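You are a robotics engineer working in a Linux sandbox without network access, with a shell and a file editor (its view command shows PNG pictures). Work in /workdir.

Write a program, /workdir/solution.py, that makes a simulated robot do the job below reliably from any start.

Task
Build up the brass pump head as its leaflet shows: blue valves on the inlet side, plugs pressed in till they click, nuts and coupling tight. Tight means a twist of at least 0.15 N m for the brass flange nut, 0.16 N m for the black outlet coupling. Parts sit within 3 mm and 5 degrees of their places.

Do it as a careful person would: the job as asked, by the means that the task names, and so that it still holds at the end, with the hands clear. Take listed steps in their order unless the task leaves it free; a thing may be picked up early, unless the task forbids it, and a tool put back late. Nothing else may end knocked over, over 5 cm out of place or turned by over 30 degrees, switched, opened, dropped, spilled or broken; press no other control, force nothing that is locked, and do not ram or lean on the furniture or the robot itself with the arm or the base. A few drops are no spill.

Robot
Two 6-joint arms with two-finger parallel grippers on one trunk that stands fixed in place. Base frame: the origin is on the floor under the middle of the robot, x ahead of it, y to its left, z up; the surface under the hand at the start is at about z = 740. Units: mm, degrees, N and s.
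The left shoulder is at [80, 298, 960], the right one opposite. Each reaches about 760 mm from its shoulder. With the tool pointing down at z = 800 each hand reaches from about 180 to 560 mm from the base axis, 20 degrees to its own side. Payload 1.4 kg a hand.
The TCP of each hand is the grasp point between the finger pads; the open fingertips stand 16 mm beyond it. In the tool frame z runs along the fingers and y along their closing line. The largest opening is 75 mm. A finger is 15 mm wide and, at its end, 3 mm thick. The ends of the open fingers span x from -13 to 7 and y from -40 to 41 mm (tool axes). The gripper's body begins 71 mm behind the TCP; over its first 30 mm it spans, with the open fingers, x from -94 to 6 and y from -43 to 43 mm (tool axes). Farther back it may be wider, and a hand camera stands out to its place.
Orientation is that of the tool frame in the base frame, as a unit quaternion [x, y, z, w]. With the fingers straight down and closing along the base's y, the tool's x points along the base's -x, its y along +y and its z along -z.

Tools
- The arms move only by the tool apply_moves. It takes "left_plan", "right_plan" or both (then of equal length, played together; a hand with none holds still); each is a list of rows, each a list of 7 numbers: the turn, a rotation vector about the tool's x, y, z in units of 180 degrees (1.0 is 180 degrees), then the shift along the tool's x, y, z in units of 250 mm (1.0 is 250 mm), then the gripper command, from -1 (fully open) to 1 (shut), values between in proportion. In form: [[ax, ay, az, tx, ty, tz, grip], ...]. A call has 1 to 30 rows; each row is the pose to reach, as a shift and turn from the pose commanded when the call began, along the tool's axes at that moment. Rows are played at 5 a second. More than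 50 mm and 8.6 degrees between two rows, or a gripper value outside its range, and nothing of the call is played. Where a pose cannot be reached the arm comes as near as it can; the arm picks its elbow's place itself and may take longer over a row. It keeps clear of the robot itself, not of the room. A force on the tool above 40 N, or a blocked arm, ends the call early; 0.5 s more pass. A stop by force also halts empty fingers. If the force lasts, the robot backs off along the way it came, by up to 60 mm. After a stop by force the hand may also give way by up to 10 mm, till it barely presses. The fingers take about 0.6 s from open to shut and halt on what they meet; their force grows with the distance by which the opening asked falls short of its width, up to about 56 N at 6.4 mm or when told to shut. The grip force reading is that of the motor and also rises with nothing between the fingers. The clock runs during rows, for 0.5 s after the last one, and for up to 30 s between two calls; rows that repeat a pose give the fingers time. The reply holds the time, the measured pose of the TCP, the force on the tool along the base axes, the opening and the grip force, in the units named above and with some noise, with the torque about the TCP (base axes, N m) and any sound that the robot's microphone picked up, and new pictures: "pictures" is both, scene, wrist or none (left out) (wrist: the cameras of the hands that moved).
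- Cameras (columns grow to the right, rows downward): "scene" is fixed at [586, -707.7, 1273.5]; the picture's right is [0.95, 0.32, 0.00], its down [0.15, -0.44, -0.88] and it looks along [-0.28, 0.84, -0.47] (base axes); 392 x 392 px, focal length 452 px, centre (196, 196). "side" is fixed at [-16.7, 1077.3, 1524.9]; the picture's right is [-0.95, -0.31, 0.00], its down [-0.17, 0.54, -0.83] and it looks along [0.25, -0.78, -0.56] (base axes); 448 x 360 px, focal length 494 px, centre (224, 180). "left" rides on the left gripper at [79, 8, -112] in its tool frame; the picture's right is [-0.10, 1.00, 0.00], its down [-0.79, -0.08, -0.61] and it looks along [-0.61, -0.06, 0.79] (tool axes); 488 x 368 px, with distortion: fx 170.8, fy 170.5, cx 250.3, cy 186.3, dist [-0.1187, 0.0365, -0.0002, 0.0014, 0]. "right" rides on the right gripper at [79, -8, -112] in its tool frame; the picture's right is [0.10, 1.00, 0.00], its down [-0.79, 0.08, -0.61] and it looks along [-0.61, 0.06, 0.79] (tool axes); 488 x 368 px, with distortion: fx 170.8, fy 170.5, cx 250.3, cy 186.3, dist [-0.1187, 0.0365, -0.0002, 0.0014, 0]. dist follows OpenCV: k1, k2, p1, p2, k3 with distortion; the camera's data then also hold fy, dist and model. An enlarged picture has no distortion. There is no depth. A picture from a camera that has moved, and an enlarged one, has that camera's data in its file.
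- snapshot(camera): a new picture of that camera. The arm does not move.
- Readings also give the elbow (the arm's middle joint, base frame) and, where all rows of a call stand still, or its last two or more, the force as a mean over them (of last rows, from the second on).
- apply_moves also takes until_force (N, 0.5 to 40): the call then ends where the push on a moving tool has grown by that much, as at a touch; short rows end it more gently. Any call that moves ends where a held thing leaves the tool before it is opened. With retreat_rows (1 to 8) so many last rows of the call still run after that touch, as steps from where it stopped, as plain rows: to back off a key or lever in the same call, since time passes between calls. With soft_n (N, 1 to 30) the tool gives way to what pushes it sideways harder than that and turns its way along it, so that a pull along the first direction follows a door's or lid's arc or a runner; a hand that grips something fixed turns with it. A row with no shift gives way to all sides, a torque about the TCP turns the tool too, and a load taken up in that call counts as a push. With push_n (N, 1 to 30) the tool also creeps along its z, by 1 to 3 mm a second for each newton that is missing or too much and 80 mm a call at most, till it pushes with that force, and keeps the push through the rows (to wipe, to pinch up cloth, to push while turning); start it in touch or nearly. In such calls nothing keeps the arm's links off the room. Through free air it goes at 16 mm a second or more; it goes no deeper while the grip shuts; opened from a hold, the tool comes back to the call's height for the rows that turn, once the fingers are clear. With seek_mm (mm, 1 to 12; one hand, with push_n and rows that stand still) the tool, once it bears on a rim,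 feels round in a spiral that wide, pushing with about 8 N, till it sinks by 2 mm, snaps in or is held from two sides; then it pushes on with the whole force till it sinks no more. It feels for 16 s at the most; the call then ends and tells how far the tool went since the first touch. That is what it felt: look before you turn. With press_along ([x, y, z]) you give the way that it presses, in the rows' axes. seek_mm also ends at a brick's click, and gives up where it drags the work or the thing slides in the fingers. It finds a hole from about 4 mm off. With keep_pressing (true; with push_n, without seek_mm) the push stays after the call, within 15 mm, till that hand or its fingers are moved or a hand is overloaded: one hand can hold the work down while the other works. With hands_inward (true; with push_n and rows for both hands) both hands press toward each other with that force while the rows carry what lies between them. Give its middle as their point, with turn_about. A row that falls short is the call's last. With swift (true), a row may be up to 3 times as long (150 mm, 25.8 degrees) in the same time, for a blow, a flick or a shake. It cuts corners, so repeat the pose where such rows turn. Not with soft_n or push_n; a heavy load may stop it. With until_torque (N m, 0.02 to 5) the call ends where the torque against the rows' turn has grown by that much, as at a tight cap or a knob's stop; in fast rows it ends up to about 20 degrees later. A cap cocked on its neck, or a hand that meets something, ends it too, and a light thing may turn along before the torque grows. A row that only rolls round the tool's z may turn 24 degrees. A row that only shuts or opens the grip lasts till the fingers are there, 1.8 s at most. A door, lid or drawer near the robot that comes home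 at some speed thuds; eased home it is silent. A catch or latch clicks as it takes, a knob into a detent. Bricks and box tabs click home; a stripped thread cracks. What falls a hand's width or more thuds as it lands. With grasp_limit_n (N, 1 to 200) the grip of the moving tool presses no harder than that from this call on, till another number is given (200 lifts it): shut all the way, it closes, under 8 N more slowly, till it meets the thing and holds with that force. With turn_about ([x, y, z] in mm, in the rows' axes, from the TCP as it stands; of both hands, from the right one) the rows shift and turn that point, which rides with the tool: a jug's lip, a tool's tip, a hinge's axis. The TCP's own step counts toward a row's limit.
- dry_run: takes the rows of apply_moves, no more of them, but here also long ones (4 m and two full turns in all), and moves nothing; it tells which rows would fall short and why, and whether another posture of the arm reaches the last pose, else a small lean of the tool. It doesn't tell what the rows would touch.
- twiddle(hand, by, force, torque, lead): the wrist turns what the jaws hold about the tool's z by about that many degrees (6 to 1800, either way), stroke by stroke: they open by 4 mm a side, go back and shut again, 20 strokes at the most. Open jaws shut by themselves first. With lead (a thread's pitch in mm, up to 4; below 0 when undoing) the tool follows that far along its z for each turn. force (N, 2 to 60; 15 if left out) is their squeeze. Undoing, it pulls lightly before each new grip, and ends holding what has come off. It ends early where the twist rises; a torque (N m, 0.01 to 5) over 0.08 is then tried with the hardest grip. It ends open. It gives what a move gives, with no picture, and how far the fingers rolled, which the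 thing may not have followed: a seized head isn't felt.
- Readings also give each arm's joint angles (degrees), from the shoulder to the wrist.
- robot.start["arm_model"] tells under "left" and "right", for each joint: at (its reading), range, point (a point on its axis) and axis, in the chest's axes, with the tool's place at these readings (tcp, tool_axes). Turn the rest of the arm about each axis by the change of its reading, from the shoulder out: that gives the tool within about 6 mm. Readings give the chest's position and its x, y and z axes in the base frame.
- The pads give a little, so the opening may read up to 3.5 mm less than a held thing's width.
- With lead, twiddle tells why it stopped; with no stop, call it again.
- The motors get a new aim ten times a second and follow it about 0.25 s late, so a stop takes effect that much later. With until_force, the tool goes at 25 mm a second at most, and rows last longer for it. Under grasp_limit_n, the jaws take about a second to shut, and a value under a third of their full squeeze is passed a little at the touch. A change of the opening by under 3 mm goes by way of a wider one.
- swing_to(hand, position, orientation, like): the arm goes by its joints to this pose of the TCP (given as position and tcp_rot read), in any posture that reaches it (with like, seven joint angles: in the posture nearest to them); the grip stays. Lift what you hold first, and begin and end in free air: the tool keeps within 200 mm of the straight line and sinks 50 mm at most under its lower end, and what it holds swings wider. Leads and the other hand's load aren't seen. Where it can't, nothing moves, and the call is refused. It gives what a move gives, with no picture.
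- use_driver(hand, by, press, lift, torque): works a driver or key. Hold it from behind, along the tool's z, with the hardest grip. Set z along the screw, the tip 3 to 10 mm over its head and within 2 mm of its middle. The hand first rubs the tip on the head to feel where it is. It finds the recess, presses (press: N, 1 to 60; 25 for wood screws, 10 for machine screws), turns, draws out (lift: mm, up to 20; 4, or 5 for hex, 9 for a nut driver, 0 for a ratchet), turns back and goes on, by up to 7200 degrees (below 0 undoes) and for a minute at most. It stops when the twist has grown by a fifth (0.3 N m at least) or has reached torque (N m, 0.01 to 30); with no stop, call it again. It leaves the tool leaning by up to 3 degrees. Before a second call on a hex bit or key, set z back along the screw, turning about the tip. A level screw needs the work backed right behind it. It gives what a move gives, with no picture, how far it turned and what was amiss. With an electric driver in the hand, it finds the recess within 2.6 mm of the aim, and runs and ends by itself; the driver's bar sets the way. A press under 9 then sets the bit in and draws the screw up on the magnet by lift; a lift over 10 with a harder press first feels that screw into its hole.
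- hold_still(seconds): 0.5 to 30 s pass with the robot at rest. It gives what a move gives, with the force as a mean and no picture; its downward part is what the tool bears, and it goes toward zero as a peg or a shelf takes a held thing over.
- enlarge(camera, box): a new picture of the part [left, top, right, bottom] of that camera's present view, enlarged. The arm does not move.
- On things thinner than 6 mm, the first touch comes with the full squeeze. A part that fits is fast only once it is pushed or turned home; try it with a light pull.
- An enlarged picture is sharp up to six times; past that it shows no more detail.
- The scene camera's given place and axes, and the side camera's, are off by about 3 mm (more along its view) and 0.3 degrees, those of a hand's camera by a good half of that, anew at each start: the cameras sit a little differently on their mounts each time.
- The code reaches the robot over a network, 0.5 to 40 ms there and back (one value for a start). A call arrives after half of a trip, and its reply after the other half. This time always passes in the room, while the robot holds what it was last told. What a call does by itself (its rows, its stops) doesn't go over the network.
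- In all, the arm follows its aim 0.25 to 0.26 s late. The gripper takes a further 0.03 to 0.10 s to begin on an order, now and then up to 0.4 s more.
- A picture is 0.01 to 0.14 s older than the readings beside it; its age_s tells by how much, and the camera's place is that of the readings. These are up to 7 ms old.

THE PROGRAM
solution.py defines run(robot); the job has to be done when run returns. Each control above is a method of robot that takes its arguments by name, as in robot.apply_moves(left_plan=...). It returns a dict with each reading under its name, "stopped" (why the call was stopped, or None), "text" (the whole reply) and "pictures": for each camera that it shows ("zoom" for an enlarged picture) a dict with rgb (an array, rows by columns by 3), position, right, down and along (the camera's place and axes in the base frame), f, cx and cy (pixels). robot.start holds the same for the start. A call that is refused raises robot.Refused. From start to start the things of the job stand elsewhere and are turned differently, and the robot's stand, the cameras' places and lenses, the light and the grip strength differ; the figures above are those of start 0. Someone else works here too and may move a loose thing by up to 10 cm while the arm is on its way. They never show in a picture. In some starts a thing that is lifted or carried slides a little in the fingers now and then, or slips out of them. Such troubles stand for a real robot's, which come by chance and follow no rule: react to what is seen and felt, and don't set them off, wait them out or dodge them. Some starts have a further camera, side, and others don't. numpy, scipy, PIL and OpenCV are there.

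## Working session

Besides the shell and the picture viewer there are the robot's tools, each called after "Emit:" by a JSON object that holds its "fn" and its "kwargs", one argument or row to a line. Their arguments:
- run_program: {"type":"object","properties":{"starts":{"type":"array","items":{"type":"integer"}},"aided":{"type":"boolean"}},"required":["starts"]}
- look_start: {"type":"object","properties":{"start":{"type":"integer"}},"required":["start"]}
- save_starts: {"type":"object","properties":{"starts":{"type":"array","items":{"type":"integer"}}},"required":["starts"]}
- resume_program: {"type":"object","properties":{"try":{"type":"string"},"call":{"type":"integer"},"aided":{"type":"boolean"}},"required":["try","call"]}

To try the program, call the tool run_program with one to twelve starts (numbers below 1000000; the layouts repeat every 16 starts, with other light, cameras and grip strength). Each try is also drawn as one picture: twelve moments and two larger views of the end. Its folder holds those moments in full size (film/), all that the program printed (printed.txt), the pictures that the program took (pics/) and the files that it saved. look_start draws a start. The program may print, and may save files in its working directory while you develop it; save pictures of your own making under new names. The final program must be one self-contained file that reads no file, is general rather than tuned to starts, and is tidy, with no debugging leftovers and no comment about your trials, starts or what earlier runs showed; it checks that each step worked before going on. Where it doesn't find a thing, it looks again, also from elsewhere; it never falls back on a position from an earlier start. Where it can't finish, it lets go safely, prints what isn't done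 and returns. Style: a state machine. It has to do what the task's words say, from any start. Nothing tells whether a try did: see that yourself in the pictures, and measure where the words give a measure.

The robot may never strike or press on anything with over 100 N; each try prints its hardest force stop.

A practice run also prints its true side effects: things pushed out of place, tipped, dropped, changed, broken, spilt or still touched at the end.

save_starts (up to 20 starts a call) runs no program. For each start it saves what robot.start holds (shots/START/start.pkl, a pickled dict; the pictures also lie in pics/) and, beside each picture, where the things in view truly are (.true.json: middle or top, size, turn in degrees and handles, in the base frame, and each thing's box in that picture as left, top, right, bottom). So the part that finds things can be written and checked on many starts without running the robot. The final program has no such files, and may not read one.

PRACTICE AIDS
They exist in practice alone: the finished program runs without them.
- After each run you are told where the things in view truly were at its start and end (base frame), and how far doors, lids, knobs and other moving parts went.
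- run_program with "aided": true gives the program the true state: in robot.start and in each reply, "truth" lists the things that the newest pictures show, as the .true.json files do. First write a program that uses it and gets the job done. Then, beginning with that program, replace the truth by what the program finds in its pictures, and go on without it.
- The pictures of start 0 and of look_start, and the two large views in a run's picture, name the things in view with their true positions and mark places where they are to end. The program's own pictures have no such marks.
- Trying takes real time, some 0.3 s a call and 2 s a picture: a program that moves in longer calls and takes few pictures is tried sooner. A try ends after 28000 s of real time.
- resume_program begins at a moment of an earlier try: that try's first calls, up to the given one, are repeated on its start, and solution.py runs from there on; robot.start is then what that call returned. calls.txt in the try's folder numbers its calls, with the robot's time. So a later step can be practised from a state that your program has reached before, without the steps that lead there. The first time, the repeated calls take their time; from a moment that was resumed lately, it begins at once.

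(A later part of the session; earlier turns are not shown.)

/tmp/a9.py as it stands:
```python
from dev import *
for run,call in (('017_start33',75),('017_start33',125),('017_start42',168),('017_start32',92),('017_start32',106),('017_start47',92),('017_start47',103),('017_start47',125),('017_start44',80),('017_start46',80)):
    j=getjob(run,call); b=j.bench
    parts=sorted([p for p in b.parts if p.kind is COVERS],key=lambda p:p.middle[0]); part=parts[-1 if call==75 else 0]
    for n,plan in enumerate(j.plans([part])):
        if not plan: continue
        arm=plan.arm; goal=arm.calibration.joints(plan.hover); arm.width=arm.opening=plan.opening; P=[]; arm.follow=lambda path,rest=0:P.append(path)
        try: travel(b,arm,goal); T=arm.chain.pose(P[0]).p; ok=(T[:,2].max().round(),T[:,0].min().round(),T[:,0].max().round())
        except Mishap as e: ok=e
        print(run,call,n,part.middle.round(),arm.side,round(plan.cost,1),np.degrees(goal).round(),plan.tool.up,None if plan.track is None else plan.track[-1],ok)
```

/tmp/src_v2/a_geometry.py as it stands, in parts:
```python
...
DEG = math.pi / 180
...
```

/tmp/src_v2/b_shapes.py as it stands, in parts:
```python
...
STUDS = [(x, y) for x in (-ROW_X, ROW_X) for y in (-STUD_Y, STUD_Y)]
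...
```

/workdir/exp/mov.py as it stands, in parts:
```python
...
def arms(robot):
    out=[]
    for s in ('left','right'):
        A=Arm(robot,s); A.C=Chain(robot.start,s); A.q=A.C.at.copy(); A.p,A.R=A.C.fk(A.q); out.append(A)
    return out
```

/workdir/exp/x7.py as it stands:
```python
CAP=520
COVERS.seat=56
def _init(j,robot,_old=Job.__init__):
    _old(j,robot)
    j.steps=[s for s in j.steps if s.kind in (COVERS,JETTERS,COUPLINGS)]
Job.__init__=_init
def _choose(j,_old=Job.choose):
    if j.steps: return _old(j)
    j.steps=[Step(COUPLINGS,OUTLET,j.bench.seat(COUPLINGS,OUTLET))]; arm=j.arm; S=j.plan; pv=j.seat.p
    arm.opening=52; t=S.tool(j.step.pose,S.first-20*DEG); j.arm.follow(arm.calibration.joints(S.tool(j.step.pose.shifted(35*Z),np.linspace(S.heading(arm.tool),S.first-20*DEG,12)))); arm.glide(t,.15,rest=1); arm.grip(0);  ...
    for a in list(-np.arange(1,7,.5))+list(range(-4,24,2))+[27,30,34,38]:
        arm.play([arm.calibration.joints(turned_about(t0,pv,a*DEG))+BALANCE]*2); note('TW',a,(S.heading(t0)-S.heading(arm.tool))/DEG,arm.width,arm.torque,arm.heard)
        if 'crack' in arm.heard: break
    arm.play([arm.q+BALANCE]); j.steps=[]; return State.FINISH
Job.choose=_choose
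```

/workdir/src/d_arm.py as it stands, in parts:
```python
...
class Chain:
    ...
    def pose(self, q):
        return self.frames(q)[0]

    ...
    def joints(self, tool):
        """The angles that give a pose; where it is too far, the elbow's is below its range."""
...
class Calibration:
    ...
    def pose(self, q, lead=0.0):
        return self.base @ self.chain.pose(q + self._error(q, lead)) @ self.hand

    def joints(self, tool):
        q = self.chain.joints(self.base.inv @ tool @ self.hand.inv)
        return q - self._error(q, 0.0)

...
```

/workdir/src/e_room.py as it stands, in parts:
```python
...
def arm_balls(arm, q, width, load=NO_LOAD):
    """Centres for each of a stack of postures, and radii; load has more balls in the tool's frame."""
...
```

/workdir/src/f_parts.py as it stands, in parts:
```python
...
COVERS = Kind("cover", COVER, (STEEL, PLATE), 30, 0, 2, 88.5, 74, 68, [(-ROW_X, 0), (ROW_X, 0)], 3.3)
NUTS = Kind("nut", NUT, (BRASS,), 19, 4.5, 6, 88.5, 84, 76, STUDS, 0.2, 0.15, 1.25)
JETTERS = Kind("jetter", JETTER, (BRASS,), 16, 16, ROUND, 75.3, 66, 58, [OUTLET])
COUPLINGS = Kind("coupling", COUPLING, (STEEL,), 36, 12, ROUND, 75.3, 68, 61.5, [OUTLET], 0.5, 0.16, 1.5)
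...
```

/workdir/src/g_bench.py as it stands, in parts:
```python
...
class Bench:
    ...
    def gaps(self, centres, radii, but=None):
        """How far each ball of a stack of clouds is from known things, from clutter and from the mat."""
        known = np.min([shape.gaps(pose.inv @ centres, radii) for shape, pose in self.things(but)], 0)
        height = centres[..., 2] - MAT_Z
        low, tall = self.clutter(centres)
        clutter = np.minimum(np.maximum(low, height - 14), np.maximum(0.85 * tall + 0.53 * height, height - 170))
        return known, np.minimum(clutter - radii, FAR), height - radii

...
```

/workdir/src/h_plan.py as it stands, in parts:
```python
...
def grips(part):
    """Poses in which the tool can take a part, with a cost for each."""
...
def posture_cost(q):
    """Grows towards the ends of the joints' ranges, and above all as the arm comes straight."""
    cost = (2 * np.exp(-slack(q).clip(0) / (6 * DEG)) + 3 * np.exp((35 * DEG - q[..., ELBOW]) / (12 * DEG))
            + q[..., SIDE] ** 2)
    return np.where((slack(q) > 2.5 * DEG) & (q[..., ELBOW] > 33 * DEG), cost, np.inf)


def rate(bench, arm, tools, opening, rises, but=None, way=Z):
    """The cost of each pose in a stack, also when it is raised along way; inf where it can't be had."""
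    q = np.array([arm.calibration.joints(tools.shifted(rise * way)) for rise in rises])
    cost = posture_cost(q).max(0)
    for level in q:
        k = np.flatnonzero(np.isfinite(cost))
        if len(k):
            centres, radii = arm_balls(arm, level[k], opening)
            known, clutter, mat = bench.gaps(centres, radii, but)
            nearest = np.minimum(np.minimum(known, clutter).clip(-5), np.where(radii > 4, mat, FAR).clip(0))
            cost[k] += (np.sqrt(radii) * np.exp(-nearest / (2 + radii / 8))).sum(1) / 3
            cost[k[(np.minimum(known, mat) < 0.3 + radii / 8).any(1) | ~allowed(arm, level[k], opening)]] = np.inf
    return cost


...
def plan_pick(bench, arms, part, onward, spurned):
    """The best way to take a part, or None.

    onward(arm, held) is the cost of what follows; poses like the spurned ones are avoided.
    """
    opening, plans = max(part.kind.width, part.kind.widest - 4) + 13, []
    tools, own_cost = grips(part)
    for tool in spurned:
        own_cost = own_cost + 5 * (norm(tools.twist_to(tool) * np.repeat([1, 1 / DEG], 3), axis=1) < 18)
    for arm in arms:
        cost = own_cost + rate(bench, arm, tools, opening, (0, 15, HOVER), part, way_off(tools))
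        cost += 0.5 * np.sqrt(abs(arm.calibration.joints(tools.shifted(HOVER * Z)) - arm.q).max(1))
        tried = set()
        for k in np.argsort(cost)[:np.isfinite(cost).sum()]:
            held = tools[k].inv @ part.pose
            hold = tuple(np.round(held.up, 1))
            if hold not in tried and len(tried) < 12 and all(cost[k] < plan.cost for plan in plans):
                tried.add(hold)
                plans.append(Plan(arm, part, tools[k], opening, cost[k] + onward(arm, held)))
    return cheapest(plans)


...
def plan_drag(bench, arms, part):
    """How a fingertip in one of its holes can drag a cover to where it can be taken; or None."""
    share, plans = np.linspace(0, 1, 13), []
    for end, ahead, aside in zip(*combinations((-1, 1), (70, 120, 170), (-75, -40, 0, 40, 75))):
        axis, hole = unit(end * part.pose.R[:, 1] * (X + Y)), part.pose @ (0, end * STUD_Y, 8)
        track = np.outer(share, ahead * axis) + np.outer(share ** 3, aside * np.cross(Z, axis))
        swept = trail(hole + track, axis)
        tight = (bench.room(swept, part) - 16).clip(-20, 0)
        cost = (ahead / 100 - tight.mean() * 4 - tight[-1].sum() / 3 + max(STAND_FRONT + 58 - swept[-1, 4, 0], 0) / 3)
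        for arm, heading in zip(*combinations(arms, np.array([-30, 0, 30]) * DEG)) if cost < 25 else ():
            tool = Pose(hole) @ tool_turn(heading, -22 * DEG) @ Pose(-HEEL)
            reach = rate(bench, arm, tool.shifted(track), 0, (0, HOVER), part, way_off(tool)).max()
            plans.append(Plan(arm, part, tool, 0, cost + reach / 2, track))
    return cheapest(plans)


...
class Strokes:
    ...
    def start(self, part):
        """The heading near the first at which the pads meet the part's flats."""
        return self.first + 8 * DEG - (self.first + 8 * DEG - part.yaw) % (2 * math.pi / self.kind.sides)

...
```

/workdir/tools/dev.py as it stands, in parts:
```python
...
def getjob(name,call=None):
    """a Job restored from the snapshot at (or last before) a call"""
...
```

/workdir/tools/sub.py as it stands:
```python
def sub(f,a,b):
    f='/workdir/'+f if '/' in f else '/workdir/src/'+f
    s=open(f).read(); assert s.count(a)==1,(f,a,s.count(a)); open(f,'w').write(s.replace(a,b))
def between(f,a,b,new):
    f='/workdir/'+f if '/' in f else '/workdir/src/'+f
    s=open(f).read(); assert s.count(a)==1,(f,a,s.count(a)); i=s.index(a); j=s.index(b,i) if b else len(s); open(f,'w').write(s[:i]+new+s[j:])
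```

View /workdir/view/c4.png

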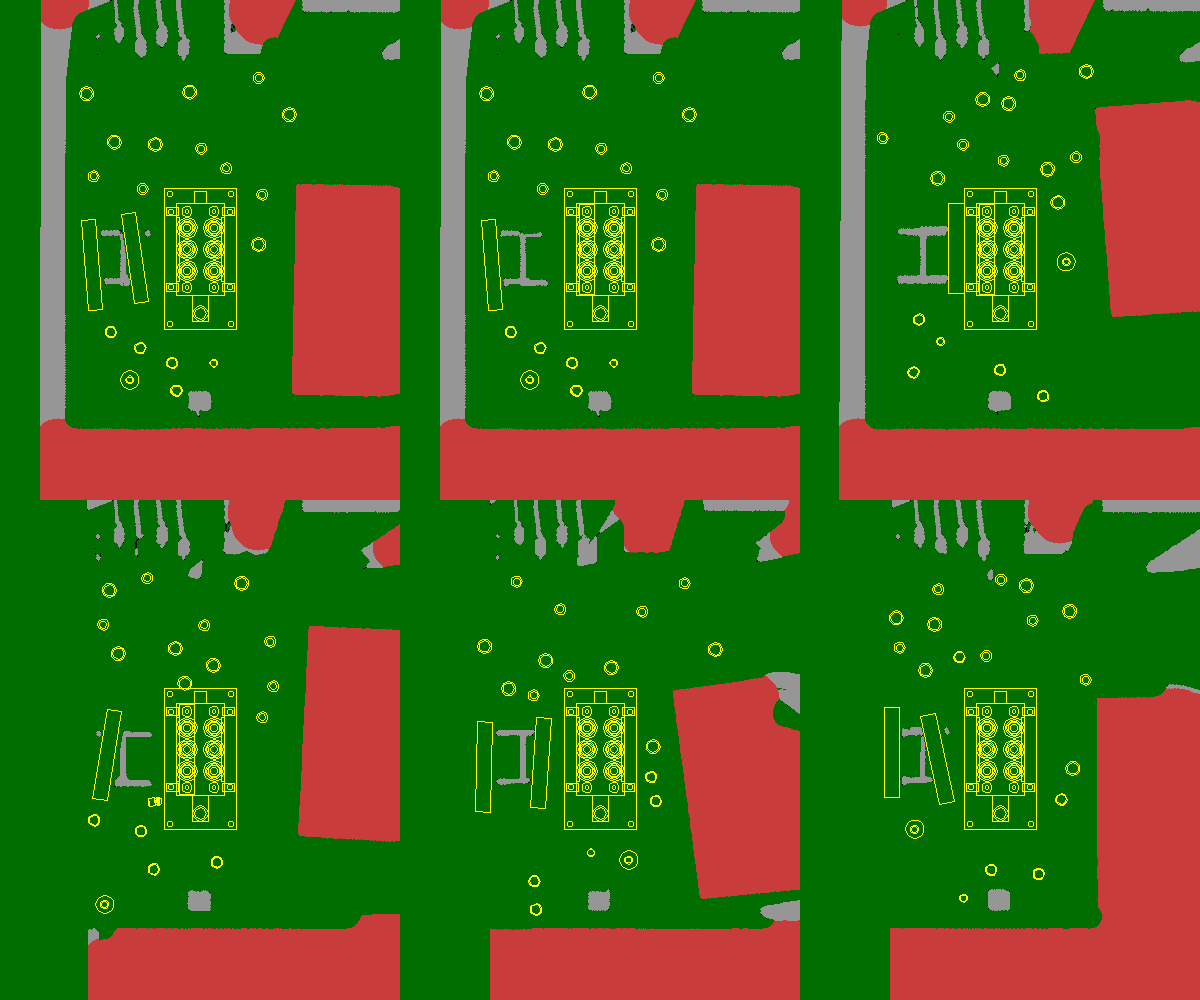

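```bash
cd /workdir && cat > /tmp/e.py <<'E'
from sub import *
sub('h_plan.py','''            nearest = np.minimum(np.minimum(known, clutter).clip(-5)''','''            clutter += 12 * (but is not None and but.kind is COVERS)    # its rack may be touched
            nearest = np.minimum(np.minimum(known, clutter).clip(-5)''')
sub('h_plan.py','''            if hold not in tried and len(tried) < 12 and all(cost[k] < plan.cost for plan in plans):''','''            if hold not in tried and len(tried) < 50 and all(cost[k] + 2 < plan.cost for plan in plans):''')
E
./py /tmp/e.py; ./py /tmp/pl3.py 7 11 8; sed -i "s/,('017_start32',92).*('017_start47',125)//" /tmp/a9.py; ./py /tmp/a9.py; cat > /tmp/a11.py <<'E'
from dev import *
j=getjob('017_start42',168); b=j.bench; part=[p for p in b.parts if p.kind is COVERS][0]; print(part.middle,part.pose.up)
tools,c=grips(part); print(np.isfinite(c).sum()); arm=j.arms[0]
k=np.flatnonzero(np.isfinite(c)); k=k[np.argsort(c[k])[:10]]
for i in k:
    q=arm.calibration.joints(tools[i]); cs,r=arm_balls(arm,q[None],43); G=b.gaps(cs,r,part); print(tools[i].up,round(c[i],1),posture_cost(q),[g.min().round(1) for g in G],cs[0,G[0].argmin()])
E
./py /tmp/a11.py
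```

```text
7
    0 [380. -72. 756.] 0 right 8.9 tool z [ 0.21  0.5  -0.84]  at [ 0. -0.  3.] [ 33.  28. 129.  -5. -18. -57.] 0.3s
    1 [380. -72. 756.] 0 right 4.5 tool z [ 0.  0. -1.]  at [ 0.  0. -1.] [ 40.  46.  91.  43.   0. -50.] 0.5s
    2 [380. -72. 756.] 0 right 1.5 tool z [-0.32  0.19 -0.93] [-75. -70.  -0.] at [ -4. -74.  15.] [ 14.  52.  84.  60. -15.  42.] 1.7s
11
    0 [320. -32. 756.] 0 right 7.9 tool z [ 0.11  0.5  -0.86]  at [ 1. -0. -0.] [ 42.  27. 130.  -3. -17. -46.] 0.3s
    1 [320. -32. 756.] 0 left 4.5 tool z [ 0.   -0.17 -0.98]  at [ 0.  0. -1.] [-53.  46.  91.  35.   6.  37.] 0.5s
    2 [320. -32. 756.] 0 right 1.4 tool z [-0.32  0.19 -0.93] [  0. -70.   0.] at [ -4. -74.  15.] [ 22.  43. 101.  50. -17.  50.] 1.8s
8
    0 [426. -44. 756.] 45 left 8.2 tool z [ 0.4  -0.08 -0.91]  at [0. 0. 2.] [-48.  54.  77.  29. -14.   2.] 0.3s
    1 [426. -44. 756.] 45 right 4.5 tool z [ 0. -0. -1.]  at [-0. -0. -1.] [30. 53. 78. 49. -0. 75.] 0.6s
    2 [426. -44. 756.] 45 left 1.6 tool z [-0.32 -0.19 -0.93] [  3.54 102.53   0.  ] at [-4. 77. 15.] [-31.  60.  67.  64.  19. -59.] 1.5s
017_start33 75 0 [372.  16. 755.] left 6.7 [-39.  37.  96.  35.  14.  43.] [ 0.05 -0.34 -0.94] None (np.float64(974.0), np.float64(336.0), np.float64(376.0))
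017_start33 75 1 [372.  16. 755.] left 4.8 [-42.  44.  84.  48.   8.  42.] [ 0.03 -0.17 -0.98] None (np.float64(974.0), np.float64(336.0), np.float64(377.0))
017_start33 125 1 [287.   1. 751.] right 1.4 [ 28.  38. 100.  57. -18.  55.] [-0.32  0.19 -0.93] [-34.52 -72.86   0.  ] (np.float64(998.0), np.float64(222.0), np.float64(359.0))
017_start44 80 2 [172.  49. 743.] right 5.7 [ 48.  39. 102.  53. -17.  45.] [-0.37  0.   -0.93] [  71.66 -171.44    0.  ] (np.float64(997.0), np.float64(203.0), np.float64(351.0))
017_start46 80 1 [185.  27. 751.] left 8.1 [-31.  19. 131.  40.  19. -58.] [-0.32 -0.19 -0.93] [ 39.61 120.13   0.  ] (np.float64(997.0), np.float64(204.0), np.float64(315.0))
[415.03  37.22 750.2 ] [ 0.32 -0.    0.95]
168
[-0.24 -0.   -0.97] 1.6 inf [np.float64(-12.3), np.float64(8.1), np.float64(1.3)] [464.46  41.59 814.67]
[-0.24 -0.   -0.97] 1.6 1.2814782911972815 [np.float64(-12.3), np.float64(18.1), np.float64(1.3)] [465.05 -47.4  814.67]
[-0.12 -0.   -0.99] 1.7 0.3350167660013987 [np.float64(-5.5), np.float64(17.7), np.float64(1.1)] [456.46 -47.45 817.3 ]
[-0.12 -0.   -0.99] 1.7 inf [np.float64(-5.4), np.float64(5.0), np.float64(1.0)] [455.86  41.54 817.29]
[-0.24 -0.18 -0.96] 1.7 0.4141113960926627 [np.float64(-11.6), np.float64(16.3), np.float64(1.5)] [464.62  46.34 815.36]
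[-0.24  0.17 -0.96] 1.7 inf [np.float64(-11.7), np.float64(10.1), np.float64(1.5)] [464.71  28.86 815.35]
[-0.12  0.17 -0.98] 1.8 inf [np.float64(-5.3), np.float64(9.3), np.float64(1.3)] [456.03  28.81 818.01]
[-0.12 -0.17 -0.98] 1.8 0.15973581011918359 [np.float64(-5.3), np.float64(14.8), np.float64(1.3)] [455.95  46.29 818.03]
[-0.24 -0.21 -0.95] 1.8 inf [np.float64(-13.4), np.float64(7.8), np.float64(1.3)] [464.1   56.67 813.57]
[-0.24  0.21 -0.95] 1.8 inf [np.float64(-9.2), np.float64(14.2), np.float64(1.0)] [459.56  22.77 813.32]
```

```bash
cd /workdir && cat > /tmp/e.py <<'E'
from sub import *
sub('h_plan.py','np.array([-30, 0, 30]) * DEG)) if cost < 25','np.array([-90, -30, 0, 30, 90]) * DEG)) if cost < 40')
sub('h_plan.py','cost + reach / 2, track','cost + reach / 2 + heading ** 2, track')
sub('exp/x7.py','CAP=520','CAP=680')
sub('exp/x7.py',"if s.kind in (COVERS,JETTERS,COUPLINGS)]","if s.kind in (COVERS,COUPLINGS) or s.kind is NUTS and s.place==STUDS[int(robot.start['left_position'][0]*10)%4]]")
E
./py /tmp/e.py; ./py /tmp/a9.py | cut -c1-140; python3 tools/build.py exp/x7.py
```

```text
017_start33 75 0 [372.  16. 755.] left 6.7 [-39.  37.  96.  35.  14.  43.] [ 0.05 -0.34 -0.94] None (np.float64(974.0), np.float64(336.0), n
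017_start33 75 1 [372.  16. 755.] left 4.8 [-42.  44.  84.  48.   8.  42.] [ 0.03 -0.17 -0.98] None (np.float64(974.0), np.float64(336.0), n
017_start33 75 2 [372.  16. 755.] left 4.0 [-45.  53.  73.  74. -14.  46.] [-0.    0.37 -0.93] [-10.32  69.24   0.  ] (np.float64(974.0), np
017_start33 125 1 [287.   1. 751.] left 1.4 [-33.  46.  87.  69.  14. -29.] [-0.37  0.   -0.93] [-5.36 69.79  0.  ] (np.float64(869.0), np.f
017_start42 168 1 [415.  37. 750.] left 8.9 [ -14.   31.  110.   31.   22. -106.] [-0.   -0.37 -0.93] [-0.38 70.    0.  ] (np.float64(998.0)
017_start44 80 2 [172.  49. 743.] right 5.7 [ 48.  39. 102.  53. -17.  45.] [-0.37  0.   -0.93] [  71.66 -171.44    0.  ] (np.float64(997.0)
017_start46 80 1 [185.  27. 751.] left 8.2 [-39.  29. 115.  52.  13. -35.] [-0.37  0.   -0.93] [ 39.61 120.13   0.  ] (np.float64(997.0), np
built ['exp/x7.py'] 2105
```

Emit:
{"fn": "run_program", "kwargs": {
  "starts": [48,49,51,55,56,57,58,60,61,62,63]
}}

```text
start 48: the program ran to its end; ended at 688 s after 445 calls; force stops 0; side effects: none; picture: runs/018_start48/film.png
truly, at the start (base frame, mm): blue check valve middle [298.0, 375.0, 755.0], turned 116.0 degrees; blue check valve middle [550.0, 158.0, 755.0], turned -54.0 degrees; blue check valve middle [528.0, 96.0, 755.0], turned 72.0 degrees; black valve cover middle [218.0, 23.0, 756.0], turned -99.0 degrees; red check valve middle [210.0, 282.0, 755.0], turned -57.0 degrees; red check valve middle [414.0, 281.0, 755.0], turned -163.0 degrees; red check valve middle [544.0, 247.0, 755.0], turned 145.0 degrees; black valve cover middle [280.0, 18.0, 756.0], turned -90.0 degrees; large jetter middle [313.0, -72.0, 748.0], turned 98.0 degrees; valve plug middle [222.0, 351.0, 750.0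], turned 9.0 degrees; valve plug middle [431.0, 202.0, 750.0], turned -95.0 degrees; valve plug middle [355.0, 235.0, 750.0], turned -10.0 degrees; brass flange nut middle [311.0, -207.0, 747.0], turned 9.0 degrees; brass flange nut middle [285.0, -131.0, 747.0], turned 53.0 degrees; valve plug middle [241.0, 225.0, 750.0], turned -159.0 degrees; valve plug middle [374.0, 166.0, 750.0], turned -115.0 degrees
truly, at the end (base frame, mm): blue check valve middle [298.0, 375.0, 755.0], turned 116.0 degrees; blue check valve middle [550.0, 158.0, 755.0], turned -54.0 degrees; blue check valve middle [528.0, 96.0, 755.0], turned 72.0 degrees; black valve cover middle [431.0, 32.0, 800.0], turned -90.0 degrees; red check valve middle [210.0, 282.0, 755.0], turned -57.0 degrees; red check valve middle [414.0, 281.0, 755.0], turned -163.0 degrees; red check valve middle [544.0, 247.0, 755.0], turned 145.0 degrees; black valve cover middle [378.0, 32.0, 800.0], turned -90.0 degrees; large jetter middle [313.0, -72.0, 748.0], turned 98.0 degrees; valve plug middle [222.0, 351.0, 750.0], turned 9.0 degrees; valve plug middle [431.0, 202.0, 750.0], turned -95.0 degrees; valve plug middle [355.0, 235.0, 750.0], turned -10.0 degrees; brass flange nut middle [311.0, -207.0, 747.0], turned 9.0 degrees; brass flange nut middle [285.0, -131.0, 747.0], turned 53.0 degrees; valve plug middle [241.0, 225.0, 750.0], turned -159.0 degrees; valve plug middle [374.0, 166.0, 750.0], turned -115.0 degrees
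GRASP: the left arm didn't get there
Not done: 1 x coupling
calls 445 sim 688 real 969 cpu 60

start 49: the program ran to its end; ended at 690 s after 417 calls; force stops 0; side effects: none; picture: runs/018_start49/film.png
truly, at the start (base frame, mm): blue check valve middle [292.0, 180.0, 755.0], turned -65.0 degrees; blue check valve middle [506.0, 234.0, 755.0], turned 75.0 degrees; blue check valve middle [629.0, 142.0, 755.0], turned -62.0 degrees; black valve cover middle [288.0, 3.0, 752.0], turned -86.0 degrees; red check valve middle [557.0, 195.0, 755.0], turned 131.0 degrees; red check valve middle [621.0, 376.0, 755.0], turned -159.0 degrees; red check valve middle [390.0, 154.0, 755.0], turned -58.0 degrees; black valve cover middle [374.0, 16.0, 756.0], turned -82.0 degrees; large jetter middle [532.0, -195.0, 753.0], turned -74.0 degrees; valve plug middle [682.0, 302.0, 750.0], turned -109.0 degrees; valve plug middle [332.0, 248.0, 750.0], turned -141.0 degrees; valve plug middle [621.0, 42.0, 750.0], turned -143.0 degrees; brass flange nut middle [448.0, -194.0, 747.0], turned -160.0 degrees; brass flange nut middle [326.0, -132.0, 747.0], turned 69.0 degrees; valve plug middle [483.0, 348.0, 750.0], turned -165.0 degrees; valve plug middle [277.0, 344.0, 750.0], turned -129.0 degrees
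truly, at the end (base frame, mm): blue check valve middle [292.0, 180.0, 755.0], turned -65.0 degrees; blue check valve middle [506.0, 234.0, 755.0], turned 75.0 degrees; blue check valve middle [629.0, 142.0, 755.0], turned -62.0 degrees; black valve cover middle [532.0, 33.0, 800.0], turned 90.0 degrees; red check valve middle [557.0, 195.0, 755.0], turned 131.0 degrees; red check valve middle [621.0, 376.0, 755.0], turned -159.0 degrees; red check valve middle [390.0, 154.0, 755.0], turned -58.0 degrees; black valve cover middle [478.0, 33.0, 800.0], turned -90.0 degrees; large jetter middle [532.0, -195.0, 753.0], turned -74.0 degrees; valve plug middle [682.0, 302.0, 750.0], turned -109.0 degrees; valve plug middle [332.0, 248.0, 750.0], turned -141.0 degrees; valve plug middle [621.0, 42.0, 750.0], turned -143.0 degrees; brass flange nut middle [448.0, -194.0, 747.0], turned -160.0 degrees; brass flange nut middle [326.0, -132.0, 747.0], turned 69.0 degrees; valve plug middle [483.0, 348.0, 750.0], turned -165.0 degrees; valve plug middle [277.0, 344.0, 750.0], turned -129.0 degrees
Not done: 1 x coupling
calls 417 sim 690 real 962 cpu 80

start 51: the program ran to its end; ended at 689 s after 492 calls; force stops 0; side effects: none; picture: runs/018_start51/film.png
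truly, at the start (base frame, mm): blue check valve middle [578.0, 272.0, 755.0], turned 92.0 degrees; blue check valve middle [170.0, -64.0, 755.0], turned -27.0 degrees; blue check valve middle [443.0, 154.0, 755.0], turned 91.0 degrees; black valve cover middle [220.0, -82.0, 756.0], turned -90.0 degrees; red check valve middle [499.0, 141.0, 755.0], turned -9.0 degrees; red check valve middle [312.0, 95.0, 755.0], turned 87.0 degrees; red check valve middle [420.0, 300.0, 755.0], turned -90.0 degrees; black valve cover middle [286.0, -72.0, 756.0], turned -91.0 degrees; large jetter middle [538.0, -157.0, 753.0], turned 12.0 degrees; valve plug middle [331.0, 148.0, 750.0], turned 34.0 degrees; valve plug middle [596.0, 198.0, 750.0], turned -15.0 degrees; valve plug middle [519.0, -62.0, 750.0], turned -167.0 degrees; brass flange nut middle [299.0, -207.0, 747.0], turned -117.0 degrees; brass flange nut middle [478.0, -387.0, 747.0], turned 43.0 degrees; valve plug middle [511.0, 65.0, 750.0], turned -150.0 degrees; valve plug middle [232.0, 248.0, 750.0], turned -111.0 degrees
truly, at the end (base frame, mm): blue check valve middle [578.0, 272.0, 755.0], turned 92.0 degrees; blue check valve middle [170.0, -64.0, 755.0], turned -27.0 degrees; blue check valve middle [443.0, 154.0, 755.0], turned 91.0 degrees; black valve cover middle [431.0, -68.0, 800.0], turned -90.0 degrees; red check valve middle [499.0, 141.0, 755.0], turned -9.0 degrees; red check valve middle [312.0, 95.0, 755.0], turned 87.0 degrees; red check valve middle [420.0, 300.0, 755.0], turned -90.0 degrees; black valve cover middle [377.0, -68.0, 800.0], turned -90.0 degrees; large jetter middle [538.0, -157.0, 753.0], turned 12.0 degrees; valve plug middle [331.0, 148.0, 750.0], turned 34.0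 degrees; valve plug middle [596.0, 198.0, 750.0], turned -15.0 degrees; valve plug middle [519.0, -62.0, 750.0], turned -167.0 degrees; brass flange nut middle [299.0, -207.0, 747.0], turned -117.0 degrees; brass flange nut middle [378.0, 9.0, 823.0], turned 45.0 degrees; valve plug middle [511.0, 65.0, 750.0], turned -150.0 degrees; valve plug middle [232.0, 248.0, 750.0], turned -111.0 degrees
CARRY: the right arm was stopped: stopped in row 1 (right hand): the held thing left the tool; the commanded pose is now the measured one
Not done: 1 x coupling
calls 492 sim 689 real 978 cpu 63

start 55: the program ran to its end; ended at 717 s after 451 calls; force stops 0; side effects: none; picture: runs/018_start55/film.png
truly, at the start (base frame, mm): blue check valve middle [465.0, 192.0, 755.0], turned -1.0 degrees; blue check valve middle [436.0, 54.0, 755.0], turned 158.0 degrees; blue check valve middle [506.0, 110.0, 755.0], turned -76.0 degrees; black valve cover middle [380.0, -72.0, 756.0], turned -90.0 degrees; red check valve middle [340.0, 156.0, 755.0], turned 157.0 degrees; red check valve middle [642.0, 130.0, 755.0], turned 77.0 degrees; red check valve middle [321.0, -150.0, 755.0], turned 13.0 degrees; black valve cover middle [430.0, -82.0, 756.0], turned -90.0 degrees; large jetter middle [359.0, -325.0, 753.0], turned -178.0 degrees; valve plug middle [431.0, 103.0, 750.0], turned -130.0 degrees; valve plug middle [691.0, 15.0, 750.0], turned 86.0 degrees; valve plug middle [364.0, 68.0, 750.0], turned 61.0 degrees; brass flange nut middle [584.0, -280.0, 747.0], turned 48.0 degrees; brass flange nut middle [679.0, -184.0, 747.0], turned 23.0 degrees; valve plug middle [688.0, 234.0, 750.0], turned 63.0 degrees; valve plug middle [397.0,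 176.0, 750.0], turned 43.0 degrees
truly, at the end (base frame, mm): blue check valve middle [465.0, 192.0, 755.0], turned -1.0 degrees; blue check valve middle [436.0, 54.0, 755.0], turned 158.0 degrees; blue check valve middle [506.0, 110.0, 755.0], turned -76.0 degrees; black valve cover middle [582.0, -68.0, 800.0], turned -90.0 degrees; red check valve middle [340.0, 156.0, 755.0], turned 157.0 degrees; red check valve middle [642.0, 130.0, 755.0], turned 77.0 degrees; red check valve middle [321.0, -150.0, 755.0], turned 13.0 degrees; black valve cover middle [527.0, -68.0, 800.0], turned 90.0 degrees; large jetter middle [359.0, -325.0, 753.0], turned -178.0 degrees; valve plug middle [431.0, 103.0, 750.0], turned -130.0 degrees; valve plug middle [691.0, 15.0, 750.0], turned 86.0 degrees; valve plug middle [364.0, 68.0, 750.0], turned 61.0 degrees; brass flange nut middle [584.0, -280.0, 747.0], turned 48.0 degrees; brass flange nut middle [679.0, -184.0, 747.0], turned 23.0 degrees; valve plug middle [688.0, 234.0, 750.0], turned 63.0 degrees; valve plug middle [397.0, 176.0, 750.0], turned 43.0 degrees
SCREW: the fingers didn't close on the nut
CARRY: the right arm was stopped: stopped in row 2 (right hand): the held thing left the tool; the commanded pose is now the measured one
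The pump head is built up.
calls 451 sim 717 real 982 cpu 71

start 56: the program ran to its end; ended at 688 s after 417 calls; force stops 0; side effects: none; picture: runs/018_start56/film.png
truly, at the start (base frame, mm): blue check valve middle [315.0, -8.0, 755.0], turned 14.0 degrees; blue check valve middle [316.0, 265.0, 755.0], turned -114.0 degrees; blue check valve middle [356.0, -47.0, 755.0], turned 11.0 degrees; black valve cover middle [426.0, -44.0, 756.0], turned -45.0 degrees; red check valve middle [545.0, 351.0, 755.0], turned -156.0 degrees; red check valve middle [486.0, 368.0, 755.0], turned 133.0 degrees; red check valve middle [520.0, 298.0, 755.0], turned -172.0 degrees; black valve cover middle [470.0, 1.0, 756.0], turned -45.0 degrees; large jetter middle [612.0, -115.0, 753.0], turned 167.0 degrees; valve plug middle [386.0, 227.0, 750.0], turned 11.0 degrees; valve plug middle [351.0, 354.0, 750.0], turned -72.0 degrees; valve plug middle [412.0, 343.0, 750.0], turned -145.0 degrees; brass flange nut middle [660.0, -215.0, 747.0], turned 41.0 degrees; brass flange nut middle [503.0, -154.0, 747.0], turned 20.0 degrees; valve plug middle [377.0, 88.0, 750.0], turned -105.0 degrees; valve plug middle [266.0, 167.0, 750.0], turned -139.0 degrees
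truly, at the end (base frame, mm): blue check valve middle [315.0, -8.0, 755.0], turned 14.0 degrees; blue check valve middle [316.0, 265.0, 755.0], turned -114.0 degrees; blue check valve middle [356.0, -47.0, 755.0], turned 11.0 degrees; black valve cover middle [564.0, 116.0, 800.0], turned -45.0 degrees; red check valve middle [545.0, 351.0, 755.0], turned -156.0 degrees; red check valve middle [486.0, 368.0, 755.0], turned 133.0 degrees; red check valve middle [520.0, 298.0, 755.0], turned -172.0 degrees; black valve cover middle [527.0, 77.0, 800.0], turned -45.0 degrees; large jetter middle [612.0, -115.0, 753.0], turned 167.0 degrees; valve plug middle [386.0, 227.0, 750.0], turned 11.0 degrees; valve plug middle [351.0, 354.0, 750.0], turned -72.0 degrees; valve plug middle [412.0, 343.0, 750.0], turned -145.0 degrees; brass flange nut middle [473.0, 132.0, 823.0], turned 104.0 degrees; brass flange nut middle [503.0, -154.0, 747.0], turned 20.0 degrees; valve plug middle [377.0, 88.0, 750.0], turned -105.0 degrees; valve plug middle [266.0, 167.0, 750.0], turned -139.0 degrees
Not done: 1 x coupling
calls 417 sim 688 real 931 cpu 56

start 57: the program ran to its end; ended at 553 s after 447 calls; force stops 0; side effects: none; picture: runs/018_start57/film.png
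truly, at the start (base frame, mm): blue check valve middle [532.0, 167.0, 755.0], turned -62.0 degrees; blue check valve middle [524.0, 30.0, 755.0], turned -133.0 degrees; blue check valve middle [542.0, 84.0, 755.0], turned 57.0 degrees; black valve cover middle [205.0, -82.0, 752.0], turned -86.0 degrees; red check valve middle [299.0, 172.0, 755.0], turned 12.0 degrees; red check valve middle [277.0, 360.0, 755.0], turned 80.0 degrees; red check valve middle [191.0, 347.0, 755.0], turned 73.0 degrees; black valve cover middle [296.0, 18.0, 756.0], turned -87.0 degrees; large jetter middle [348.0, -152.0, 753.0], turned -60.0 degrees; valve plug middle [522.0, 245.0, 750.0], turned -11.0 degrees; valve plug middle [381.0, 267.0, 750.0], turned 145.0 degrees; valve plug middle [422.0, 368.0, 750.0], turned -49.0 degrees; brass flange nut middle [282.0, -199.0, 747.0], turned 23.0 degrees; brass flange nut middle [486.0, -241.0, 747.0], turned 176.0 degrees; valve plug middle [223.0, 122.0, 750.0], turned -21.0 degrees; valve plug middle [214.0, 185.0, 750.0], turned 67.0 degrees
truly, at the end (base frame, mm): blue check valve middle [532.0, 167.0, 755.0], turned -62.0 degrees; blue check valve middle [524.0, 30.0, 755.0], turned -133.0 degrees; blue check valve middle [542.0, 84.0, 755.0], turned 57.0 degrees; black valve cover middle [432.0, 33.0, 800.0], turned -90.0 degrees; red check valve middle [299.0, 172.0, 755.0], turned 12.0 degrees; red check valve middle [277.0, 360.0, 755.0], turned 80.0 degrees; red check valve middle [191.0, 347.0, 755.0], turned 73.0 degrees; black valve cover middle [378.0, 33.0, 800.0], turned -90.0 degrees; large jetter middle [348.0, -152.0, 753.0], turned -60.0 degrees; valve plug middle [522.0, 245.0, 750.0], turned -11.0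 degrees; valve plug middle [381.0, 267.0, 750.0], turned 145.0 degrees; valve plug middle [422.0, 368.0, 750.0], turned -49.0 degrees; brass flange nut middle [432.0, 109.0, 828.0], turned 118.0 degrees; brass flange nut middle [486.0, -241.0, 747.0], turned 176.0 degrees; valve plug middle [223.0, 122.0, 750.0], turned -21.0 degrees; valve plug middle [214.0, 185.0, 750.0], turned 67.0 degrees
GRASP: the left arm didn't get there
GRASP: the left arm didn't get there
SCREW: the fingers didn't close on the nut
Not done: 1 x nut
Not done: 1 x coupling
calls 447 sim 553 real 814 cpu 58

start 58: the program ran to its end; ended at 704 s after 430 calls; force stops 0; side effects: none; picture: runs/018_start58/film.png
truly, at the start (base frame, mm): blue check valve middle [269.0, 255.0, 755.0], turned -7.0 degrees; blue check valve middle [544.0, 381.0, 755.0], turned 26.0 degrees; blue check valve middle [656.0, 217.0, 755.0], turned 6.0 degrees; black valve cover middle [291.0, 13.0, 753.0], turned -85.0 degrees; red check valve middle [430.0, 242.0, 755.0], turned -42.0 degrees; red check valve middle [511.0, 210.0, 755.0], turned 159.0 degrees; red check valve middle [402.0, 298.0, 755.0], turned 55.0 degrees; black valve cover middle [390.0, -1.0, 756.0], turned -86.0 degrees; large jetter middle [385.0, -151.0, 753.0], turned -103.0 degrees; valve plug middle [599.0, 193.0, 750.0], turned -76.0 degrees; valve plug middle [620.0, 126.0, 750.0], turned -110.0 degrees; valve plug middle [521.0, 324.0, 750.0], turned 7.0 degrees; brass flange nut middle [590.0, -261.0, 747.0], turned -47.0 degrees; brass flange nut middle [332.0, -214.0, 747.0], turned -59.0 degrees; valve plug middle [676.0, 388.0, 750.0], turned 129.0 degrees; valve plug middle [469.0, 333.0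, 750.0], turned 156.0 degrees
truly, at the end (base frame, mm): blue check valve middle [269.0, 255.0, 755.0], turned -7.0 degrees; blue check valve middle [544.0, 381.0, 755.0], turned 26.0 degrees; blue check valve middle [656.0, 217.0, 755.0], turned 6.0 degrees; black valve cover middle [532.0, 33.0, 800.0], turned -90.0 degrees; red check valve middle [430.0, 242.0, 755.0], turned -42.0 degrees; red check valve middle [511.0, 210.0, 755.0], turned 159.0 degrees; red check valve middle [402.0, 298.0, 755.0], turned 55.0 degrees; black valve cover middle [479.0, 32.0, 800.0], turned -90.0 degrees; large jetter middle [385.0, -151.0, 753.0], turned -103.0 degrees; valve plug middle [599.0, 193.0, 750.0], turned -76.0 degrees; valve plug middle [620.0, 126.0, 750.0], turned -110.0 degrees; valve plug middle [521.0, 324.0, 750.0], turned 7.0 degrees; brass flange nut middle [478.0, 109.0, 823.0], turned -15.0 degrees; brass flange nut middle [332.0, -214.0, 747.0], turned -59.0 degrees; valve plug middle [676.0, 388.0, 750.0], turned 129.0 degrees; valve plug middle [469.0, 333.0, 750.0], turned 156.0 degrees
The pump head is built up.
calls 430 sim 704 real 1022 cpu 78

start 60: the program ran to its end; ended at 612 s after 463 calls; force stops 0; side effects: none; picture: runs/018_start60/film.png
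truly, at the start (base frame, mm): blue check valve middle [488.0, 357.0, 755.0], turned -152.0 degrees; blue check valve middle [272.0, 191.0, 755.0], turned 48.0 degrees; blue check valve middle [324.0, 363.0, 755.0], turned 128.0 degrees; black valve cover middle [173.0, 48.0, 744.0], turned -91.0 degrees; red check valve middle [573.0, 415.0, 755.0], turned 171.0 degrees; red check valve middle [343.0, 230.0, 755.0], turned 78.0 degrees; red check valve middle [238.0, 418.0, 755.0], turned -170.0 degrees; black valve cover middle [286.0, 55.0, 756.0], turned -94.0 degrees; large jetter middle [386.0, -124.0, 753.0], turned -58.0 degrees; valve plug middle [296.0, 260.0, 750.0], turned 94.0 degrees; valve plug middle [221.0, 204.0, 750.0], turned 77.0 degrees; valve plug middle [174.0, 289.0, 750.0], turned 23.0 degrees; brass flange nut middle [506.0, 27.0, 747.0], turned 66.0 degrees; brass flange nut middle [276.0, -238.0, 747.0], turned 136.0 degrees; valve plug middle [634.0, 281.0, 750.0], turned 33.0 degrees; valve plug middle [510.0, 88.0, 750.0], turned 138.0 degrees
truly, at the end (base frame, mm): blue check valve middle [488.0, 357.0, 755.0], turned -152.0 degrees; blue check valve middle [272.0, 191.0, 755.0], turned 48.0 degrees; blue check valve middle [324.0, 363.0, 755.0], turned 128.0 degrees; black valve cover middle [432.0, 83.0, 800.0], turned 90.0 degrees; red check valve middle [573.0, 415.0, 755.0], turned 171.0 degrees; red check valve middle [343.0, 230.0, 755.0], turned 78.0 degrees; red check valve middle [238.0, 418.0, 755.0], turned -170.0 degrees; black valve cover middle [377.0, 83.0, 800.0], turned -90.0 degrees; large jetter middle [386.0, -124.0, 753.0], turned -58.0 degrees; valve plug middle [296.0, 260.0, 750.0], turned 94.0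 degrees; valve plug middle [221.0, 204.0, 750.0], turned 77.0 degrees; valve plug middle [174.0, 289.0, 750.0], turned 23.0 degrees; brass flange nut middle [506.0, 27.0, 747.0], turned 66.0 degrees; brass flange nut middle [276.0, -238.0, 747.0], turned 136.0 degrees; valve plug middle [634.0, 281.0, 750.0], turned 33.0 degrees; valve plug middle [510.0, 88.0, 750.0], turned 138.0 degrees
GRASP: the right arm didn't get there
Not done: 1 x nut
Not done: 1 x coupling
calls 463 sim 612 real 918 cpu 81

start 61: the program ran to its end; ended at 520 s after 397 calls; force stops 0; side effects: none; picture: runs/018_start61/film.png
truly, at the start (base frame, mm): blue check valve middle [435.0, 230.0, 755.0], turned 12.0 degrees; blue check valve middle [518.0, 4.0, 755.0], turned 116.0 degrees; blue check valve middle [228.0, 119.0, 755.0], turned 119.0 degrees; black valve cover middle [202.0, -111.0, 756.0], turned -97.0 degrees; red check valve middle [389.0, 46.0, 755.0], turned -43.0 degrees; red check valve middle [280.0, 40.0, 755.0], turned 178.0 degrees; red check valve middle [175.0, 162.0, 755.0], turned 42.0 degrees; black valve cover middle [285.0, -141.0, 756.0], turned -95.0 degrees; large jetter middle [373.0, -365.0, 753.0], turned 82.0 degrees; valve plug middle [300.0, 132.0, 750.0], turned 84.0 degrees; valve plug middle [489.0, -120.0, 750.0], turned 29.0 degrees; valve plug middle [339.0, 80.0, 750.0], turned 71.0 degrees; brass flange nut middle [531.0, -206.0, 747.0], turned -22.0 degrees; brass flange nut middle [455.0, -352.0, 747.0], turned 78.0 degrees; valve plug middle [492.0, 56.0, 750.0], turned -77.0 degrees; valve plug middle [431.0, 122.0, 750.0], turned 145.0 degrees
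truly, at the end (base frame, mm): blue check valve middle [435.0, 230.0, 755.0], turned 12.0 degrees; blue check valve middle [518.0, 4.0, 755.0], turned 116.0 degrees; blue check valve middle [228.0, 119.0, 755.0], turned 119.0 degrees; black valve cover middle [432.0, -118.0, 800.0], turned 90.0 degrees; red check valve middle [389.0, 46.0, 755.0], turned -43.0 degrees; red check valve middle [280.0, 40.0, 755.0], turned 178.0 degrees; red check valve middle [175.0, 162.0, 755.0], turned 42.0 degrees; black valve cover middle [377.0, -118.0, 800.0], turned -90.0 degrees; large jetter middle [373.0, -365.0, 753.0], turned 82.0 degrees; valve plug middle [300.0, 132.0, 750.0], turned 84.0 degrees; valve plug middle [489.0, -120.0, 750.0], turned 29.0 degrees; valve plug middle [339.0, 80.0, 750.0], turned 71.0 degrees; brass flange nut middle [531.0, -206.0, 747.0], turned -22.0 degrees; brass flange nut middle [455.0, -352.0, 747.0], turned 78.0 degrees; valve plug middle [492.0, 56.0, 750.0], turned -77.0 degrees; valve plug middle [431.0, 122.0, 750.0], turned 145.0 degrees
Not done: 1 x nut
Not done: 1 x coupling
calls 397 sim 520 real 769 cpu 59

start 62: the program ran to its end; ended at 372 s after 243 calls; force stops 0; side effects: none; picture: runs/018_start62/film.png
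truly, at the start (base frame, mm): blue check valve middle [280.0, 353.0, 755.0], turned -80.0 degrees; blue check valve middle [377.0, 219.0, 755.0], turned 89.0 degrees; blue check valve middle [406.0, 372.0, 755.0], turned -47.0 degrees; black valve cover middle [189.0, 28.0, 751.0], turned -90.0 degrees; red check valve middle [204.0, 236.0, 755.0], turned -70.0 degrees; red check valve middle [470.0, 290.0, 755.0], turned 66.0 degrees; red check valve middle [575.0, 171.0, 755.0], turned -96.0 degrees; black valve cover middle [279.0, 14.0, 756.0], turned -78.0 degrees; large jetter middle [331.0, -265.0, 753.0], turned 16.0 degrees; valve plug middle [196.0, 296.0, 750.0], turned 178.0 degrees; valve plug middle [544.0, 309.0, 750.0], turned 95.0 degrees; valve plug middle [255.0, 191.0, 750.0], turned 71.0 degrees; brass flange nut middle [323.0, 217.0, 747.0], turned 59.0 degrees; brass flange nut middle [481.0, -217.0, 747.0], turned -85.0 degrees; valve plug middle [457.0, 360.0, 750.0], turned 44.0 degrees; valve plug middle [273.0, 282.0, 750.0], turned 17.0 degrees
truly, at the end (base frame, mm): blue check valve middle [280.0, 353.0, 755.0], turned -80.0 degrees; blue check valve middle [377.0, 219.0, 755.0], turned 89.0 degrees; blue check valve middle [406.0, 372.0, 755.0], turned -47.0 degrees; black valve cover middle [188.0, 114.0, 744.0], turned -108.0 degrees; red check valve middle [204.0, 238.0, 755.0], turned -69.0 degrees; red check valve middle [470.0, 290.0, 755.0], turned 66.0 degrees; red check valve middle [575.0, 171.0, 755.0], turned -96.0 degrees; black valve cover middle [377.0, 32.0, 800.0], turned -90.0 degrees; large jetter middle [331.0, -265.0, 753.0], turned 16.0 degrees; valve plug middle [196.0, 296.0, 750.0], turned 178.0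 degrees; valve plug middle [544.0, 309.0, 750.0], turned 95.0 degrees; valve plug middle [255.0, 191.0, 750.0], turned 71.0 degrees; brass flange nut middle [323.0, 217.0, 747.0], turned 59.0 degrees; brass flange nut middle [481.0, -217.0, 747.0], turned -85.0 degrees; valve plug middle [457.0, 360.0, 750.0], turned 44.0 degrees; valve plug middle [273.0, 282.0, 750.0], turned 17.0 degrees
GRASP: the left arm didn't get there
GRASP: the left arm didn't get there
GRASP: the left arm didn't get there
GRASP: the left arm didn't get there
GRASP: the left arm didn't get there
GRASP: the left arm didn't get there
GRASP: the left arm didn't get there
GRASP: the left arm didn't get there
Not done: 1 x cover
Not done: 1 x nut
Not done: 1 x coupling
calls 243 sim 372 real 603 cpu 82

start 63: the program ran to its end; ended at 588 s after 411 calls; force stops 0; side effects: none; picture: runs/018_start63/film.png
truly, at the start (base frame, mm): blue check valve middle [454.0, 222.0, 755.0], turned 20.0 degrees; blue check valve middle [496.0, 140.0, 755.0], turned -171.0 degrees; blue check valve middle [275.0, 159.0, 755.0], turned 153.0 degrees; black valve cover middle [192.0, -155.0, 754.0], turned -78.0 degrees; red check valve middle [281.0, 221.0, 755.0], turned -55.0 degrees; red check valve middle [513.0, -39.0, 755.0], turned -163.0 degrees; red check valve middle [214.0, 7.0, 755.0], turned -90.0 degrees; black valve cover middle [282.0, -142.0, 756.0], turned -81.0 degrees; large jetter middle [284.0, -402.0, 753.0], turned -13.0 degrees; valve plug middle [292.0, 87.0, 750.0], turned -118.0 degrees; valve plug middle [590.0, 112.0, 750.0], turned -152.0 degrees; valve plug middle [348.0, 55.0, 750.0], turned 162.0 degrees; brass flange nut middle [462.0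, -369.0, 747.0], turned -4.0 degrees; brass flange nut middle [205.0, -422.0, 747.0], turned -39.0 degrees; valve plug middle [522.0, -90.0, 750.0], turned -51.0 degrees; valve plug middle [279.0, 19.0, 750.0], turned 151.0 degrees
truly, at the end (base frame, mm): blue check valve middle [454.0, 222.0, 755.0], turned 20.0 degrees; blue check valve middle [496.0, 140.0, 755.0], turned -171.0 degrees; blue check valve middle [275.0, 159.0, 755.0], turned 153.0 degrees; black valve cover middle [432.0, -118.0, 800.0], turned -90.0 degrees; red check valve middle [281.0, 221.0, 755.0], turned -55.0 degrees; red check valve middle [513.0, -39.0, 755.0], turned -163.0 degrees; red check valve middle [214.0, 7.0, 755.0], turned -90.0 degrees; black valve cover middle [378.0, -118.0, 800.0], turned -91.0 degrees; large jetter middle [284.0, -402.0, 753.0], turned -13.0 degrees; valve plug middle [292.0, 87.0, 750.0], turned -118.0 degrees; valve plug middle [590.0, 112.0, 750.0], turned -152.0 degrees; valve plug middle [348.0, 55.0, 750.0], turned 162.0 degrees; brass flange nut middle [462.0, -369.0, 747.0], turned -4.0 degrees; brass flange nut middle [378.0, -193.0, 823.0], turned 15.0 degrees; valve plug middle [522.0, -90.0, 750.0], turned -51.0 degrees; valve plug middle [279.0, 19.0, 750.0], turned 151.0 degrees
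APPROACH: the coupling doesn't lie as it did
APPROACH: the coupling doesn't lie as it did
APPROACH: the coupling doesn't lie as it did
APPROACH: the coupling doesn't lie as it did
APPROACH: the coupling doesn't lie as it did
APPROACH: the coupling doesn't lie as it did
APPROACH: the coupling doesn't lie as it did
APPROACH: the coupling doesn't lie as it did
APPROACH: the coupling doesn't lie as it did
APPROACH: the coupling doesn't lie as it did
Not done: 1 x coupling
calls 411 sim 588 real 937 cpu 138
```

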